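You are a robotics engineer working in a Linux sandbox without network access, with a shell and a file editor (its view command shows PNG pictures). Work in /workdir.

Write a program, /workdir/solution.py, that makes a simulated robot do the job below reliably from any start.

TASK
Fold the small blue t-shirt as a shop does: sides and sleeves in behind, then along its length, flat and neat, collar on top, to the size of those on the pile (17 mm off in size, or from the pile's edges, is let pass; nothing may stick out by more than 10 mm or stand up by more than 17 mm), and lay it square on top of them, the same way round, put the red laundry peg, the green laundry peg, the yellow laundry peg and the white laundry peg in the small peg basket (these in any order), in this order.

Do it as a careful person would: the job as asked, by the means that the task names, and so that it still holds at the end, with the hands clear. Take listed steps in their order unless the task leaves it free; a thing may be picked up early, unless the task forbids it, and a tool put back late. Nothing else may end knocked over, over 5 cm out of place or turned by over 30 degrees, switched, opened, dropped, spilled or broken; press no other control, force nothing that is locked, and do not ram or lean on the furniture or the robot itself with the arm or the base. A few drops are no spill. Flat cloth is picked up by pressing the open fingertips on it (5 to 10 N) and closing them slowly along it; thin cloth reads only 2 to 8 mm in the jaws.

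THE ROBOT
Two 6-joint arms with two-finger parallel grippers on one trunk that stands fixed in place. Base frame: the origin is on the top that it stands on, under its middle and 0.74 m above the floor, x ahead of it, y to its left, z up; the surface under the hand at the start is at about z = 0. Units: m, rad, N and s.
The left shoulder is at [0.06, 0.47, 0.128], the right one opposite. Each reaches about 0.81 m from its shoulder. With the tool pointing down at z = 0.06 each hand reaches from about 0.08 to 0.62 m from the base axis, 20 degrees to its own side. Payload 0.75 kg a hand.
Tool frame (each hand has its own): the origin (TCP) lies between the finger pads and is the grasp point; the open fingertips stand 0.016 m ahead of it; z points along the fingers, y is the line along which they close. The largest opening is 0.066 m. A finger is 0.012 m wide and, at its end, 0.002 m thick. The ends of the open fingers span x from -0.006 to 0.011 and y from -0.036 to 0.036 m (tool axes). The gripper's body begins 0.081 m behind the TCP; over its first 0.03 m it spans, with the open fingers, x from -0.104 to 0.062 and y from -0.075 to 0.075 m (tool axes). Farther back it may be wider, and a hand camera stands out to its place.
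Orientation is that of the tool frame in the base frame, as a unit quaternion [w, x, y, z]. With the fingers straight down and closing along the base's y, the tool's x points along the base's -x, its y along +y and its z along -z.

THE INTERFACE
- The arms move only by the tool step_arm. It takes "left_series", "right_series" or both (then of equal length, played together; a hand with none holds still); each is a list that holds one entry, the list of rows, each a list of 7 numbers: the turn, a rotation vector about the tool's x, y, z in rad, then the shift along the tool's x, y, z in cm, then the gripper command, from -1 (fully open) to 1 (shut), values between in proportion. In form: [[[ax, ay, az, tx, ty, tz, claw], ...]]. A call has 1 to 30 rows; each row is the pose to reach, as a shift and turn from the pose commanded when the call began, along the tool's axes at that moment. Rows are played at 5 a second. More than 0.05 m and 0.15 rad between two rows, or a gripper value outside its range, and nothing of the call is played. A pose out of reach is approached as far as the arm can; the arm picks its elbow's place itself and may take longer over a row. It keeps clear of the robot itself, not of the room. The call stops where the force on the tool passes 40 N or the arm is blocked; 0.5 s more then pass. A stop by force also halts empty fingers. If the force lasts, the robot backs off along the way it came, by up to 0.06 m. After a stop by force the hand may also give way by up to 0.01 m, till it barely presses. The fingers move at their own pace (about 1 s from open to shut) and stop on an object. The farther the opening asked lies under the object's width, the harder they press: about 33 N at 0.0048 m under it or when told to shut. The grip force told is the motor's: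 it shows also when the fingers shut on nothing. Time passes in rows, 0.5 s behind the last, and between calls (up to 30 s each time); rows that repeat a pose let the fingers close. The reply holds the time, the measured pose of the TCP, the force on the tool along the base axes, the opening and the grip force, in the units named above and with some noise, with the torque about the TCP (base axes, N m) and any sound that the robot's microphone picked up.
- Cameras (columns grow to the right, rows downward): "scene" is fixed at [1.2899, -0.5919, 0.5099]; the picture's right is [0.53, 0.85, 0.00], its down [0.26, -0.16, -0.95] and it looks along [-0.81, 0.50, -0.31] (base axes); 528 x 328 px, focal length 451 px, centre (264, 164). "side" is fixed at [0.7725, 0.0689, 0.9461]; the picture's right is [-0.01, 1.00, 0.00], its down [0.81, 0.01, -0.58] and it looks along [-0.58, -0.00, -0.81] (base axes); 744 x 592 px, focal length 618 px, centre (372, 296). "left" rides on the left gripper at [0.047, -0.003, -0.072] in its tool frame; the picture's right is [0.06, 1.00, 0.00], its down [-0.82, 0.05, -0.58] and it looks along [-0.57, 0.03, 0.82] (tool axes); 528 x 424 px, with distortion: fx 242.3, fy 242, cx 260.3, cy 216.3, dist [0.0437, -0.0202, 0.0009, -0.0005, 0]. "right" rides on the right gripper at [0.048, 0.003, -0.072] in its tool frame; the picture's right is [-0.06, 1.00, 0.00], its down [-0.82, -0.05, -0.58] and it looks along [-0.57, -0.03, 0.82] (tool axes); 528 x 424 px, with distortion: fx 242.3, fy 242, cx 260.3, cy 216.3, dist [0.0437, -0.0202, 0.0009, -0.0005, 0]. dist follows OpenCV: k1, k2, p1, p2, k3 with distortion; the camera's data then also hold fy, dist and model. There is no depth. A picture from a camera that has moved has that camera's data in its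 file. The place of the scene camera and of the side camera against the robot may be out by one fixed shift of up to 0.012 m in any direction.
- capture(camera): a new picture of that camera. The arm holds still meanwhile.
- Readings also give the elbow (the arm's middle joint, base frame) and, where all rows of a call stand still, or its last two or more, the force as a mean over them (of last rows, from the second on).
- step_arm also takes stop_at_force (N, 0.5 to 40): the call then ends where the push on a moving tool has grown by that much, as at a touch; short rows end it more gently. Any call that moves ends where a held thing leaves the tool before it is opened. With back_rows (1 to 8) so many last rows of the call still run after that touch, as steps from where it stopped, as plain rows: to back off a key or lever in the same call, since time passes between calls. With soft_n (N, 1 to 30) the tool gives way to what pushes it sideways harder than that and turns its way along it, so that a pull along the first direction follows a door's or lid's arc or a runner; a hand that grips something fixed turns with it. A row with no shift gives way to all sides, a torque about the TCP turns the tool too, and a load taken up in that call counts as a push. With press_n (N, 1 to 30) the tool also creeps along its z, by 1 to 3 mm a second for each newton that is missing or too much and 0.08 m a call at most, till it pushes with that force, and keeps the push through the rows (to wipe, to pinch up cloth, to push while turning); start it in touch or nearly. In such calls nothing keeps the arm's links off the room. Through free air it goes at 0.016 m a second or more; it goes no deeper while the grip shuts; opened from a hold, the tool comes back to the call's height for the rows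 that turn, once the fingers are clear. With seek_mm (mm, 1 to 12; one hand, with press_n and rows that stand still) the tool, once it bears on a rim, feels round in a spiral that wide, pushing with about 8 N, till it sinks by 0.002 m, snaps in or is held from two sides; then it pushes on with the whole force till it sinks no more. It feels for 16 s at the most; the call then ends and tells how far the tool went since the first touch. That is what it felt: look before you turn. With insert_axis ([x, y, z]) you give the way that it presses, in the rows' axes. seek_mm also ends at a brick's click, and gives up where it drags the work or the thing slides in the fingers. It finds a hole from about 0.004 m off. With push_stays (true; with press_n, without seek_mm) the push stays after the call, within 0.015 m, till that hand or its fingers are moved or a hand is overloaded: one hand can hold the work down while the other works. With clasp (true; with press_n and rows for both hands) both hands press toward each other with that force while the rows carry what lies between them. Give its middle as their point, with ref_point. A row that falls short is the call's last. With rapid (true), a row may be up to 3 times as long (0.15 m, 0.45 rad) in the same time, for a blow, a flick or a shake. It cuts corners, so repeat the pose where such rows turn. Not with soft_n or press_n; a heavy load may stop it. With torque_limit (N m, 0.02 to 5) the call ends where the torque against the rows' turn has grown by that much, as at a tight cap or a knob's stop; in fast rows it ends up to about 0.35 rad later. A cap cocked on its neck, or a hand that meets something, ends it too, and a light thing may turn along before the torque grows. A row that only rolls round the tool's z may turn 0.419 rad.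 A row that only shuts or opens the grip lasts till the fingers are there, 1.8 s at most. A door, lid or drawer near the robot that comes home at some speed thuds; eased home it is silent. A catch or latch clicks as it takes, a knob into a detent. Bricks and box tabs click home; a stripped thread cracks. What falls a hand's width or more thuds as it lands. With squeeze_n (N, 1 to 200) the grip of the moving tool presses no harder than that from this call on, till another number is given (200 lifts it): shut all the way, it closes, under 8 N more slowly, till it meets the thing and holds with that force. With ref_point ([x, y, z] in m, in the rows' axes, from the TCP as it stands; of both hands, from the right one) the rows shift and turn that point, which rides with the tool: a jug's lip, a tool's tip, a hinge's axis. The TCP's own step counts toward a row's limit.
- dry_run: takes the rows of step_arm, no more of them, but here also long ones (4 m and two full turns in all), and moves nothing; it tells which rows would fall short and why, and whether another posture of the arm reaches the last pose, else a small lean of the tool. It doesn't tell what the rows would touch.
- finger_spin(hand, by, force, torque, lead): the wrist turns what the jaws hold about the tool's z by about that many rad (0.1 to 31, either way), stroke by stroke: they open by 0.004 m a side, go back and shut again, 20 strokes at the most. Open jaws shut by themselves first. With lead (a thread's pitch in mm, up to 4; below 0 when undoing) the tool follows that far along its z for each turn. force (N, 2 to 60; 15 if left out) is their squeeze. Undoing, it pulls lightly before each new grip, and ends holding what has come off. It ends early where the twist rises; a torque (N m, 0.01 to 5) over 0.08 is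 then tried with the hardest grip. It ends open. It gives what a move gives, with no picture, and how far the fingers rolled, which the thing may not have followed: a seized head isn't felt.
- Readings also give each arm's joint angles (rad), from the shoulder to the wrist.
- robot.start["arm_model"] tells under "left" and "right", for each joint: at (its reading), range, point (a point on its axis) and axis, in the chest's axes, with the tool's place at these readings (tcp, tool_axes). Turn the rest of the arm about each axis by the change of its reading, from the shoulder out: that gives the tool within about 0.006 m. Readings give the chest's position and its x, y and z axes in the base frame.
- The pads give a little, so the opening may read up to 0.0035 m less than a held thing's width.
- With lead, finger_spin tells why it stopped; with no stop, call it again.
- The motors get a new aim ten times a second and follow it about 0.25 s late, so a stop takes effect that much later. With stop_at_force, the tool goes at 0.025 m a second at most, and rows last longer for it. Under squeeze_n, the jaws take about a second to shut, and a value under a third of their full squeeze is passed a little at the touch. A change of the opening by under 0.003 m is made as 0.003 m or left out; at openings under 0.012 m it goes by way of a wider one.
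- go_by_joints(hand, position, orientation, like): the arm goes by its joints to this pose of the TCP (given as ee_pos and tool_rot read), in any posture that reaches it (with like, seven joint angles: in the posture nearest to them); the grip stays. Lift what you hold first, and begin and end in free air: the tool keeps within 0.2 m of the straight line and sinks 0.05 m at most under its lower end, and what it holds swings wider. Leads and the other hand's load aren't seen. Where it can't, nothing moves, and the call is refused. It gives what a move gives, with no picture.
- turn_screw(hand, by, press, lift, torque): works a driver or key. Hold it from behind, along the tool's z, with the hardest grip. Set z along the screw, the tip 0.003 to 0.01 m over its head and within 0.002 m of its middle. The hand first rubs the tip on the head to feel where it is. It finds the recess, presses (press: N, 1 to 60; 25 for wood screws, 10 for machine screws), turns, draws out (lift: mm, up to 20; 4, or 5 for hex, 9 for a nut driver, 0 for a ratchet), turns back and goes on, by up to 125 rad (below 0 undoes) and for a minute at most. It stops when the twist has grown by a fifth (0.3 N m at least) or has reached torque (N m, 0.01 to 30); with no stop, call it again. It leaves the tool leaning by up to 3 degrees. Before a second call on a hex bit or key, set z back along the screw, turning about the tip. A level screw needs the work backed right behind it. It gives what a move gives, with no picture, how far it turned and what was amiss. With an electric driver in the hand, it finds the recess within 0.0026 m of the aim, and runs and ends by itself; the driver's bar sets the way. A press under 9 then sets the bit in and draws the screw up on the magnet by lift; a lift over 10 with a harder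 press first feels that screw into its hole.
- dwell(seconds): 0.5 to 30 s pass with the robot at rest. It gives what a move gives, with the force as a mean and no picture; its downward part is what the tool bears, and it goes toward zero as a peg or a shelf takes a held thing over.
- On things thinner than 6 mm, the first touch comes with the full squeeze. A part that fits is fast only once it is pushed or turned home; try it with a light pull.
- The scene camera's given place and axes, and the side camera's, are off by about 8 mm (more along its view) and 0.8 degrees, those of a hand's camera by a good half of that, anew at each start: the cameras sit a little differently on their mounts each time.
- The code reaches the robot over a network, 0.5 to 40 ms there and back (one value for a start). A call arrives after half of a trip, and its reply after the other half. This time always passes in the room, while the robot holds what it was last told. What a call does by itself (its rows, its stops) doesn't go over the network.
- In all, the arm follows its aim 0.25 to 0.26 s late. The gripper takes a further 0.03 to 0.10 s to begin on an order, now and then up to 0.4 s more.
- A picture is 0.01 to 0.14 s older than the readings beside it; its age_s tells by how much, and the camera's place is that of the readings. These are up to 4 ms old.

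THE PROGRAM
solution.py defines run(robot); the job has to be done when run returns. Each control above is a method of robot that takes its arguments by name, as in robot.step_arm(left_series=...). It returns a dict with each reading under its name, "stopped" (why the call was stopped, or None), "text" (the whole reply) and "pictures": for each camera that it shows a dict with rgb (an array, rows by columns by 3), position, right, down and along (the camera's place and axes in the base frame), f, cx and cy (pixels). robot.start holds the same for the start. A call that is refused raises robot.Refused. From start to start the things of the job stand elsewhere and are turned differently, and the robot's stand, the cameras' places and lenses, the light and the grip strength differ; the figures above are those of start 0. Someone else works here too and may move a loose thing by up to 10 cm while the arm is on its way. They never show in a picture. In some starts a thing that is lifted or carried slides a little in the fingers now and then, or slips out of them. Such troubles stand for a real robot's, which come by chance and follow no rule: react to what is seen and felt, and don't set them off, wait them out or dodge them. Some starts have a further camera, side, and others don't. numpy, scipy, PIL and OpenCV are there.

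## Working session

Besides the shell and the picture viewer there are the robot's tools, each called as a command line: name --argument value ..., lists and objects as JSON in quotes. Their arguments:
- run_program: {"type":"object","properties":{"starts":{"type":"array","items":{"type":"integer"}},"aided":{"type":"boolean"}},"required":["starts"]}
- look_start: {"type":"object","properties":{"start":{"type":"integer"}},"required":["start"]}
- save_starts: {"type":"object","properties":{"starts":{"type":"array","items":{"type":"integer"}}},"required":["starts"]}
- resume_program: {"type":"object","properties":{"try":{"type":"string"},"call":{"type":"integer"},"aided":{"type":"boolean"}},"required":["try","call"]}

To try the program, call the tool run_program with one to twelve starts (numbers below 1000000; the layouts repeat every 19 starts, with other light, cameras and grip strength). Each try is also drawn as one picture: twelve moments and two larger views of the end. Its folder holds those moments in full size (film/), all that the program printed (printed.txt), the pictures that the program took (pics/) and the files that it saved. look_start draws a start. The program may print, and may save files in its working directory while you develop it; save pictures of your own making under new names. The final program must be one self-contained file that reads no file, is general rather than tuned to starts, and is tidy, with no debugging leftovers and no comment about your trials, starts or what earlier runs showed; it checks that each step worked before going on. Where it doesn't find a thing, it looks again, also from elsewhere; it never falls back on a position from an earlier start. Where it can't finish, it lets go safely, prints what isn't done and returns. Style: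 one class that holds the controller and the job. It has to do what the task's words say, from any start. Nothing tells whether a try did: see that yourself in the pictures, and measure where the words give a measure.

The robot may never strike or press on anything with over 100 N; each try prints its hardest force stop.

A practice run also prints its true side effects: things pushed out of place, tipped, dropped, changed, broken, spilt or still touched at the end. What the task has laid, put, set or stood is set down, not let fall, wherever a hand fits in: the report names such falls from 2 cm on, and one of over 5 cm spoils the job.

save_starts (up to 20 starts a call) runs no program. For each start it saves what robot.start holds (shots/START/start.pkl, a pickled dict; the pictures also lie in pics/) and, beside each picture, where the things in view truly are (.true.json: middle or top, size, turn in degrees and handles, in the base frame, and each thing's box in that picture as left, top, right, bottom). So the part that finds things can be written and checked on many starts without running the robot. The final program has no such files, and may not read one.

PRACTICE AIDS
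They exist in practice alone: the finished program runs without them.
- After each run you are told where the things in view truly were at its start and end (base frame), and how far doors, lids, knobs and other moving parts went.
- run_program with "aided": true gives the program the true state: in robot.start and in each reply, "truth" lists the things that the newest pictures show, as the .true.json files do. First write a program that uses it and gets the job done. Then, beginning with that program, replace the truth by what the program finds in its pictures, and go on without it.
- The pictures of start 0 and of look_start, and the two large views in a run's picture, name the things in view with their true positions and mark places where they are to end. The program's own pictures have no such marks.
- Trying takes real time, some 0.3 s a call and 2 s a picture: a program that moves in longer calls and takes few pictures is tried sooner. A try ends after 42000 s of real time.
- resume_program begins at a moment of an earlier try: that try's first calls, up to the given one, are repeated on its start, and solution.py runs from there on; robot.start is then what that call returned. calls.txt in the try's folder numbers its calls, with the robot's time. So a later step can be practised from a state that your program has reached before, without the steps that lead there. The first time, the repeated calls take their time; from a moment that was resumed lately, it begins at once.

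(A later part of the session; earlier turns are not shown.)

View /workdir/dev/a1.png

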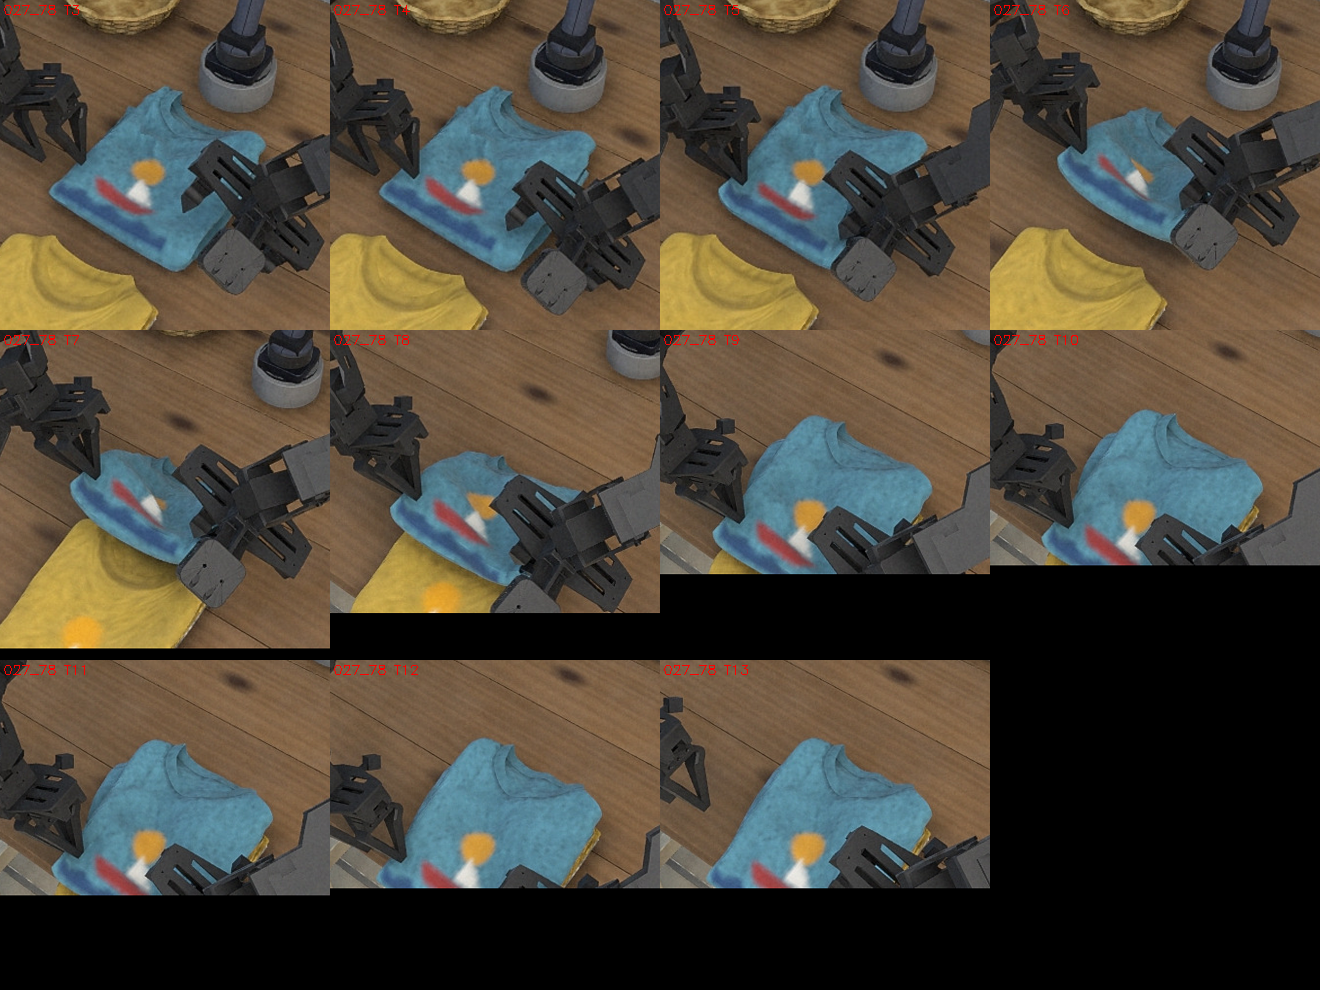

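View /workdir/dev/a2.png

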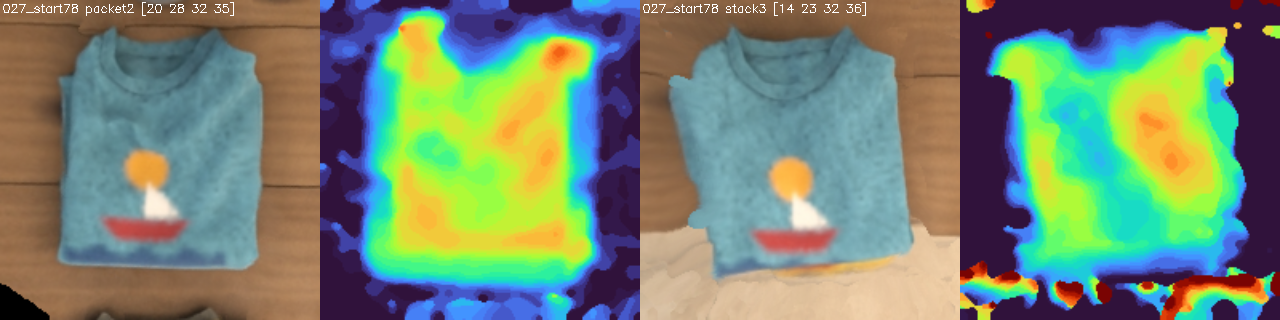

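```bash
cd /workdir && wc -l dev/core.py dev/parts/* && cat solution.py && ls
```

```text
  1577 dev/core.py
   350 dev/parts/a_geo.py
   434 dev/parts/b_vis.py
   260 dev/parts/c_ctl.py
   533 dev/parts/d_job.py
  3154 total
import sys; sys.path.insert(0,'/workdir/dev')
from devx import *
class X(Dev):
    def send(s,commands,options):
        if not s.laying or len(commands)<12: super().send(commands,options)
        else:
            for i in range(0,len(commands),5):
                super().send(commands[i:i+5],options); s.laying+=1; s.snap(f'T{s.laying}',quiet=True)
    def follow(s,*st,**k):
        super().follow(*st,**k)
        if s.laying: s.laying+=1; s.snap(f'T{s.laying}',quiet=True)
    laying=0
    def lay_on_pile(s,*a):
        s.laying=1
        try: super().lay_on_pile(*a)
        finally: s.laying=0
def run(robot):
    c=X(robot); c.pile=frame_of((.305,.54),-30); c.collar=direction(180)
    def job():
        c.calibrate(); p=c.see_packet(np.array([.18,0])); c.fetch_pile(p); p=c.see_packet(p.frame[2]); c.lay_on_pile(p); c.see_packet(c.pile[2],PILE_TOP)
    c.go(job)
dev
pics
runs
shots
solution.py
start0
```

```bash
cd /workdir && cat dev/parts/a_geo.py
```

```text
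"""Fold the blue t-shirt, lay it on the pile, then put the pegs in the basket."""

from collections import namedtuple
from contextlib import suppress

import cv2
import numpy as np
from scipy import ndimage
from scipy.spatial.transform import Rotation as Rot

# The robot. Hand positions are those of the fingertips; angles are in degrees, joints in radians.
LEFT, RIGHT = "left", "right"
HANDS = (LEFT, RIGHT)
SIDE = {LEFT: 1, RIGHT: -1}
SHOULDER = {h: np.array([0.06, 0.47 * SIDE[h], 0.128]) for h in HANDS}
FINGERTIP = 0.016
UPPER_ARM, FOREARM, HAND_LENGTH = 0.306, 0.300, 0.1997 + FINGERTIP
FRICTION = np.array([0.004, 0.015, 0.008, 0.003, 0.004, 0.006])  # how far each joint trails
SAG = np.array([0, 0.008, 0.004, 0, 0.008, 0])
STIFFNESS = 2500  # N/m at the fingertips
FULL_OPENING = 0.066
MOST_ROLL = 125
MAST_RADIUS = 0.03
LENS = np.array([0.047, 0, -0.072 - FINGERTIP])  # the hand camera's place in the tool's axes
HAND_BALLS = np.array([[0, 0.055, -0.11, 0.026], [0, -0.055, -0.11, 0.026], [-0.075, 0, -0.115, 0.034],
                       [0.045, 0, -0.10, 0.02], [0, 0, -0.12, 0.04], [0, 0, -0.17, 0.04], [0, 0, -0.216, 0.04]])
UP = np.array([0.0, 0.0, 1.0])
DOWN = Rot.from_matrix(np.diag([-1.0, 1.0, -1.0]))

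# Poses for looking, as x, y, z, roll and outward lean of the left hand; the right hand mirrors them.
OVERLOOK = (0.27, 0.20, 0.44, 158, 44)
STAND_BY = (0.30, 0.36, 0.265, 0, 0)
TOUR = ((0.30, 0.22, 0.265, 0, 0), (0.25, 0.25, 0.175, -20, -12), (0.28, 0.18, 0.185, -80, 10),
        (0.33, 0.35, 0.285, -150, 20), (0.245, 0.175, 0.385, -158, 32), (0.36, 0.20, 0.185, -158, 10),
        (0.38, 0.42, 0.245, -60, 0), (0.30, 0.18, 0.285, 70, 10), (0.34, 0.15, 0.175, 100, 15),
        (0.255, 0.165, 0.225, 158, 35), (0.30, 0.34, 0.345, 158, 25), (0.245, 0.195, 0.405, 158, 32))

# The top view of the table: rows run along x, columns along y.
CELL = 0.0015
MAP_X = np.arange(-0.20, 0.68, CELL)
MAP_Y = np.arange(-0.66, 0.78, CELL)
WOOD = np.array([150.0, 110.0, 75.0])  # every picture is balanced so that the table has this colour
WICKER = np.array([153.0, 116.0, 66.0])

# The shirt, measured along it from the hem (s) and across it from its middle (t).
HALF_SHIRT = np.array([(0, 0.158), (0.26, 0.158), (0.25, 0.18), (0.335, 0.232), (0.39, 0.15), (0.436, 0.05)])
SHIRT = np.vstack([HALF_SHIRT, [(0.428, 0)], HALF_SHIRT[::-1] * (1, -1)])
SHIRT_LENGTH = 0.436
PILE_SIZE, PILE_TOP, PILE_EDGE = np.array([0.229, 0.189]), 0.042, 0.033
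MOST_OFF, MOST_OUT, MOST_UP = 0.015, 0.01, 0.014  # what is let pass: off in size or place, sticking out, standing up

# How it is handled.
MOST_ROUNDS, MOST_MOVES = 6, 20
BITE = 0.021  # how much of an edge a pinch takes
FOLD_LINE = 0.092
FOLD_BULGE, LENGTH_SLACK = 0.012, 0.023  # what the rounding of the folds adds to the width and takes from the length
FOLD_GRIPS, TURN_GRIPS = np.array([0.028, 0.39]), np.array([0.045, 0.405])
SHOULDER_GRIP = 0.392
SCOOP, SCOOP_LEAN, SCOOP_INSET = 0.028, 30, 0.036
PUSH_TURN, PUSH_SLANT = 300, 14  # how far a push can turn the pile in a metre, and take it sideways
PUSH_LEANS = (30, 34, 26, 38, 22, 42, 46, 50, 18, 14, 10)

# Pegs and basket, and where they wait while the shirt needs the room.
PEG_LENGTH, PEG_WIDTH, PEG_TOP = 0.076, 0.016, 0.013
PEG_COLOURS = {"red": (0.88, -0.22), "green": (-0.3, -0.53), "yellow": (0.25, -0.92), "white": (0.06, -0.11)}
PEG_LIMIT = -0.372
BASKET_RADIUS, BASKET_TOP, BASKET_FLOOR = 0.093, 0.05, 0.006
BASKET_PARK, BASKET_LANE = np.array([-0.08, -0.21]), np.array([0.06, -0.21])


# The folded shirt as it is seen. Its frame's first axis runs from the collar to the fold.
Packet = namedtuple("Packet", "frame size heights sticks_out print_up")


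class Hitch(Exception):
    """A step has not worked; it may when tried again."""


class Spoilt(Hitch):
    """The folding has to start afresh."""


# ---------------------------------------------------------------- geometry

def unit(v):
    return np.asarray(v, float) / max(np.linalg.norm(v), 1e-9)


def heading(v):
    return np.degrees(np.arctan2(v[1], v[0]))


def direction(degrees):
    return np.stack([np.cos(np.radians(degrees)), np.sin(np.radians(degrees))], -1)


def wrap(degrees, period=360):
    return (degrees + period / 2) % period - period / 2


def at(xy, z):
    return np.array([xy[0], xy[1], z], float)


def frame_of(origin, angle, mirror=1):
    """A frame on the table: its rows are the two axes and the origin."""
    return np.array([direction(angle), mirror * direction(angle + 90), origin])


def on(frame, s, t):
    return np.multiply.outer(s, frame[0]) + np.multiply.outer(t, frame[1]) + frame[2]


def local(frame, xy):
    return (xy - frame[2]) @ frame[:2].T


def corners(frame, size):
    return on(frame, *(np.array([[1, 1, -1, -1], [1, -1, -1, 1]]) * size[:, None] / 2))


def rotated(v, angle):
    return v @ frame_of((0, 0), angle)[:2]


def bearing(hand, p):
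    """Heading of a point as seen from the hand's shoulder."""
    return heading(np.asarray(p[:2]) - SHOULDER[hand][:2])


def tool(yaw, lean=(0, 0)):
    """Fingers down and closing across `yaw`, then pointed aside by the vector `lean`."""
    tilt = np.asarray(lean, float) @ [[0, -1, 0], [1, 0, 0]]
    return Rot.from_rotvec(tilt, degrees=True) * Rot.from_rotvec(np.multiply.outer(yaw, UP), degrees=True) * DOWN


def attitude(rot):
    """The yaw and the lean that `tool` makes this rotation from."""
    z = rot.apply(UP)
    lean = np.degrees(np.arccos(np.clip(-z[2], -1, 1))) * unit(z[:2])
    return (tool(0, lean).inv() * rot).as_rotvec(degrees=True)[2] * -1, lean


def stance_of(hand, p, rot):
    """Roll, outward lean and sideways lean against the arm's own plane."""
    own, (yaw, lean) = bearing(hand, p), attitude(rot)
    return np.array([wrap(yaw - own), *local(frame_of((0, 0), own), lean)])


def from_stance(hand, p, stance):
    own = bearing(hand, p)
    return tool(own + stance[0], on(frame_of((0, 0), own), stance[1], stance[2]))


def joints_of(hand, p, rot):
    """The six joint angles of one or many poses, and the wrist's distance from the shoulder."""
    w = p - HAND_LENGTH * rot.apply(UP) - SHOULDER[hand]
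    span = np.linalg.norm(w, axis=-1)
    d = np.clip(span, 0.05, UPPER_ARM + FOREARM - 1e-4)
    waist, rise = np.arctan2(w[..., 1], w[..., 0]), np.arctan2(w[..., 2], np.hypot(w[..., 0], w[..., 1]))
    upper = rise + np.arccos((d * d + UPPER_ARM ** 2 - FOREARM ** 2) / (2 * d * UPPER_ARM))
    fore = rise - np.arccos((d * d + FOREARM ** 2 - UPPER_ARM ** 2) / (2 * d * FOREARM))
    m = (Rot.from_euler("ZY", np.stack([waist, -fore], -1)).inv() * rot * Rot.from_euler("y", -np.pi / 2)).as_matrix()
    twist, roll = np.arctan2(m[..., 1, 0], -m[..., 2, 0]), np.arctan2(m[..., 0, 1], m[..., 0, 2])
    return np.stack([waist, upper, fore - upper, twist, np.arccos(np.clip(m[..., 0, 0], -1, 1)), roll], -1), span


def pose_of(hand, q):
    """The pose for one or many sets of joint angles."""
    waist, upper, elbow, twist, pitch, roll = np.asarray(q).T
    fore = upper + elbow
    r = UPPER_ARM * np.cos(upper) + FOREARM * np.cos(fore)
    z = UPPER_ARM * np.sin(upper) + FOREARM * np.sin(fore)
    rot = (Rot.from_euler("ZY", np.stack([waist, -fore], -1))
           * Rot.from_euler("XYX", np.stack([twist, pitch, roll], -1)) * Rot.from_euler("y", np.pi / 2))
    wrist = SHOULDER[hand] + np.stack([r * np.cos(waist), r * np.sin(waist), z], -1)
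    return wrist + HAND_LENGTH * rot.apply(UP), rot


def offset_pose(hand, p, rot, offsets):
    """The pose that results when the joints are turned on by small offsets."""
    q = joints_of(hand, p, rot)[0]
    moved, turned = pose_of(hand, q + offsets)
    return p + moved - pose_of(hand, q)[0], turned


def balls_of(p, rot):
    """Centres of the balls that stand for the hand's bulk."""
    return p + np.einsum("...ij,bj->...bi", rot.as_matrix(), HAND_BALLS[:, :3])


def strain(hand, p, rots):
    """By about how many metres poses exceed the arm's reach or come too near mast and table."""
    q, span = joints_of(hand, p, rots)
    balls, radii = balls_of(p, rots), HAND_BALLS[:, 3]
    wrist, shoulder = balls[..., -1, :2], SHOULDER[hand][:2]
    share = np.clip(-(wrist - shoulder) @ shoulder / ((wrist - shoulder) ** 2).sum(-1), 0, 1)
    excess = [span - 0.575, 0.2 - span, 0.1 * (0.3 - q[..., 4]), 0.1 * (q[..., 4] - 2.05),
              0.1 * (abs(q[..., 3]) - 1.35), 0.1 * (abs(q[..., 5]) - 2.5), 0.1 * (q[..., 1] - 2.2),
              (radii + MAST_RADIUS + 0.015 - np.hypot(balls[..., 0], balls[..., 1])).max(-1),
              0.045 + MAST_RADIUS - np.linalg.norm(shoulder + share[..., None] * (wrist - shoulder), axis=-1),
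              (radii + np.where(balls[..., 0] - radii < 0.015, BASKET_TOP + 0.008, 0.002) - balls[..., 2]).max(-1)]
    return np.maximum(excess, 0).sum(0)


def easy_pose(hand, p, yaw=None, lean=(0, 0)):
    """The pose at p nearest to the wanted yaw and lean that the arm can take."""
    p, own = np.asarray(p, float), bearing(hand, p)
    yaw = own + (0 if yaw is None else np.clip(wrap(yaw - own), -MOST_ROLL, MOST_ROLL))
    if not strain(hand, p, tool(yaw, lean)):
        return p, tool(yaw, lean)
    turn, size, way = (a.ravel() for a in np.meshgrid([0, -20, 20, -45, 45], np.arange(0, 91, 5), np.arange(0, 360, 20)))
    rots = tool(np.clip(yaw + turn, own - MOST_ROLL, own + MOST_ROLL), lean + size[:, None] * direction(own + way))
    return p, rots[int(np.argmin(size + 1.2 * abs(turn) + 5000 * strain(hand, p, rots)))]


def level_pose(hand, spot, yaw, leeway, lean=0):
    """A pose that sets both fingertips level on a spot of the table, turned by no more than
    `leeway` from `yaw` and leaned about the closing line; None if the arm has none."""
    turn, tilt = (a.ravel() for a in np.meshgrid(np.linspace(-leeway, leeway, 13), np.arange(-30, 51, 4)))
    rots = tool(yaw + turn, tilt[:, None] * direction(yaw + turn))
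    excess = strain(hand, at(spot, 0.008), rots) + (abs(wrap(yaw + turn - bearing(hand, spot))) > MOST_ROLL)
    best = int(np.argmin(abs(tilt - lean) + abs(turn) + 1e5 * excess))
    return None if excess[best] else (touching(spot, rots[best]), rots[best])


def touching(spot, rot, z=0.0):
    """The hand's position when the fingertips' lowest edge lies on a spot."""
    edge = rot.apply([1, 0, 0])
    return at(spot, z) - edge * np.clip(0.0025 - 0.06 * edge[2], -0.006, 0.011)


def claw(opening):
    return float(np.clip(1 - 2 * opening / FULL_OPENING, -1, 1))


def viewpoint(hand, x, y, z, roll, lean):
    p = np.array([x, y * SIDE[hand], z])
    return p, from_stance(hand, p, (roll * SIDE[hand], lean, 0)), FULL_OPENING


def viewing_pose(hand, point, distance):
    """The pose in which the camera looks between the fingers at a point, as nearly from above as the arm can."""
    own = bearing(hand, point)
    for tilt in np.arange(0, 41, 4)[:, None] * direction(own):
        rot = tool(own + 140 * SIDE[hand], tilt) * Rot.from_euler("y", 50, degrees=True)
        p = point - distance * tool(0, tilt).apply(UP) - rot.apply(LENS)
        if not strain(hand, p, rot):
            break
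    return p, rot, FULL_OPENING


def rows_to(begin, step, speed, turn):
    """Rows from `begin` to the goals of one step, all hands arriving together."""
    end = {h: [old if new is None else new for old, new in zip(begin[h], (*step.get(h, ()), None, None, None))] for h in begin}
    stances = {h: (stance_of(h, *begin[h][:2]), stance_of(h, *end[h][:2])) for h in begin}

    def between(h, f):
        p = begin[h][0] + f * (end[h][0] - begin[h][0])
        rot = from_stance(h, p, stances[h][0] + f * (stances[h][1] - stances[h][0]))
        return p, rot, begin[h][2] + f * (end[h][2] - begin[h][2]) if step.get("ramp") else end[h][2]

    count = max(step.get("rows", 1), *(int(np.ceil(np.linalg.norm(end[h][0] - begin[h][0]) / speed - 0.01)) for h in begin))
    while True:
        rows = [{h: between(h, k / count) for h in begin} for k in range(count + 1)]
        widest = max((a[h][1].inv() * b[h][1]).magnitude() for h in begin for a, b in zip(rows, rows[1:]))
        if widest <= turn:
            return rows[1:]
        count = max(count + 1, int(count * widest / turn))


def split(last, row, scale):
    """The row, in as many parts as the limit on a row's length asks for."""
    turns = {h: (last[h][1].inv() * row[h][1]).as_rotvec() for h in row}
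    size = max(max(np.linalg.norm(row[h][0] - last[h][0]) / 0.047, np.linalg.norm(turns[h]) / 0.145) for h in row)
    count = max(1, int(np.ceil(size / scale)))
    return [{h: (last[h][0] + f * (row[h][0] - last[h][0]), last[h][1] * Rot.from_rotvec(f * turns[h]), row[h][2])
             for h in row} for f in np.arange(1, count + 1) / count]


def fit_lag(senses, lags):
    """For each joint, the part of its lag that goes with the sense of its last move, and the steady part."""
    return np.array([np.linalg.solve([[s @ s + 1, s.sum()], [s.sum(), len(s) + 1]], [s @ d, d.sum()])
                     for s, d in zip(senses, lags)]).T


def steady_turn(frame, shift, turn, shares):
    """Frames along the arc that shifts a frame and turns it by an angle."""
    return [frame_of(frame[2] + f * rotated(shift, (f - 1) * turn / 2), heading(frame[0]) + f * turn) for f in shares]


def push_plan(pile, goal, way):
    """The frames that a push takes the pile through toward a goal, and the point to push at.
    The push goes along `way`, one of the pile's own axes, and can steer it only so far."""
    across, depth, angle = rotated(way, 90), abs(way) @ PILE_SIZE / 2, heading(pile[0])
    shift, onward, turn = goal[2] - pile[2], way @ goal[:2], wrap(heading(goal[0]) - angle)
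    advance = np.clip(shift @ onward, min(abs(turn) / PUSH_TURN, 0.03) + 0.001, 0.16)
    shift += (advance - shift @ onward) * onward
    turn = np.clip(turn, -PUSH_TURN * advance, PUSH_TURN * advance)
    slant = np.clip(wrap(heading(shift) - heading(way) - angle - turn / 2), -PUSH_SLANT, PUSH_SLANT)
    course = rotated(way, angle + turn / 2 + slant)
    length, room = advance / (course @ onward), abs(across) @ PILE_SIZE / 2 - 0.07
    offset = np.clip(-0.0064 * np.radians(turn) / length - depth * np.tan(np.radians(slant)), -room, room)
    return steady_turn(pile, length * course, turn, np.linspace(0, 1, 2 + int(length / 0.03))), offset * across - (depth + 0.005) * way


def pushing_poses(hand, frames, point, way, flip):
    """The hand's poses for a push, from just before the pile and as far as the arm can follow."""
    poses = []
    for frame, gap in [(frames[0], 0.028)] + [(frame, 0) for frame in frames]:
        ahead, p = way @ frame[:2], at(on(frame, *(point - gap * way)), 0.01)
        rots = tool(np.full(len(PUSH_LEANS), heading(ahead) + flip), np.outer(PUSH_LEANS, ahead))
        easy = np.flatnonzero(strain(hand, p, rots) == 0)
        if not len(easy):
            break
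        poses.append((p, rots[int(easy[0])]))
    return poses


def bar(middle, angle):
    """Points along a peg."""
    return middle + np.linspace(-0.5, 0.5, 9)[:, None] * PEG_LENGTH * direction(angle)


def free_place(bars, front):
    """A place and heading at the table's right end that keeps a finger's room from these pegs."""
    for y, angle, margin in ((-0.475, 90, 0.03), (-0.395, 0, 0.055)):
        for x in np.arange(0.24, front - margin, 0.005):
            spot = np.array([x, y])
            if np.linalg.norm(bar(spot, angle)[:, None] - np.vstack(bars), axis=2).min() > 0.035:
                return spot, angle
    raise Hitch("there is no room to lay a peg aside")


def peg_pose(spot, angle):
    """The right hand's pose for taking a peg."""
    own = bearing(RIGHT, spot)
    yaw = own + wrap(angle - own, 180)
    p, rot = easy_pose(RIGHT, at(spot, 0.005), yaw)
    return p + 0.012 * abs(rot.apply([0, 1, 0])[2]) * UP, rot


def turned_to(spot, rot, angle):
    """The right hand's rotation turned about the upright by an angle, or by half a turn
    more or less where that suits the arm better."""
    rots = Rot.from_rotvec(np.outer(angle + np.array([0, 180]), UP), degrees=True) * rot
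    p = at(spot, 0.02)
    return rots[int(np.argmin(abs(joints_of(RIGHT, p, rots)[0][:, 5]) + 100 * strain(RIGHT, p, rots)))]
```

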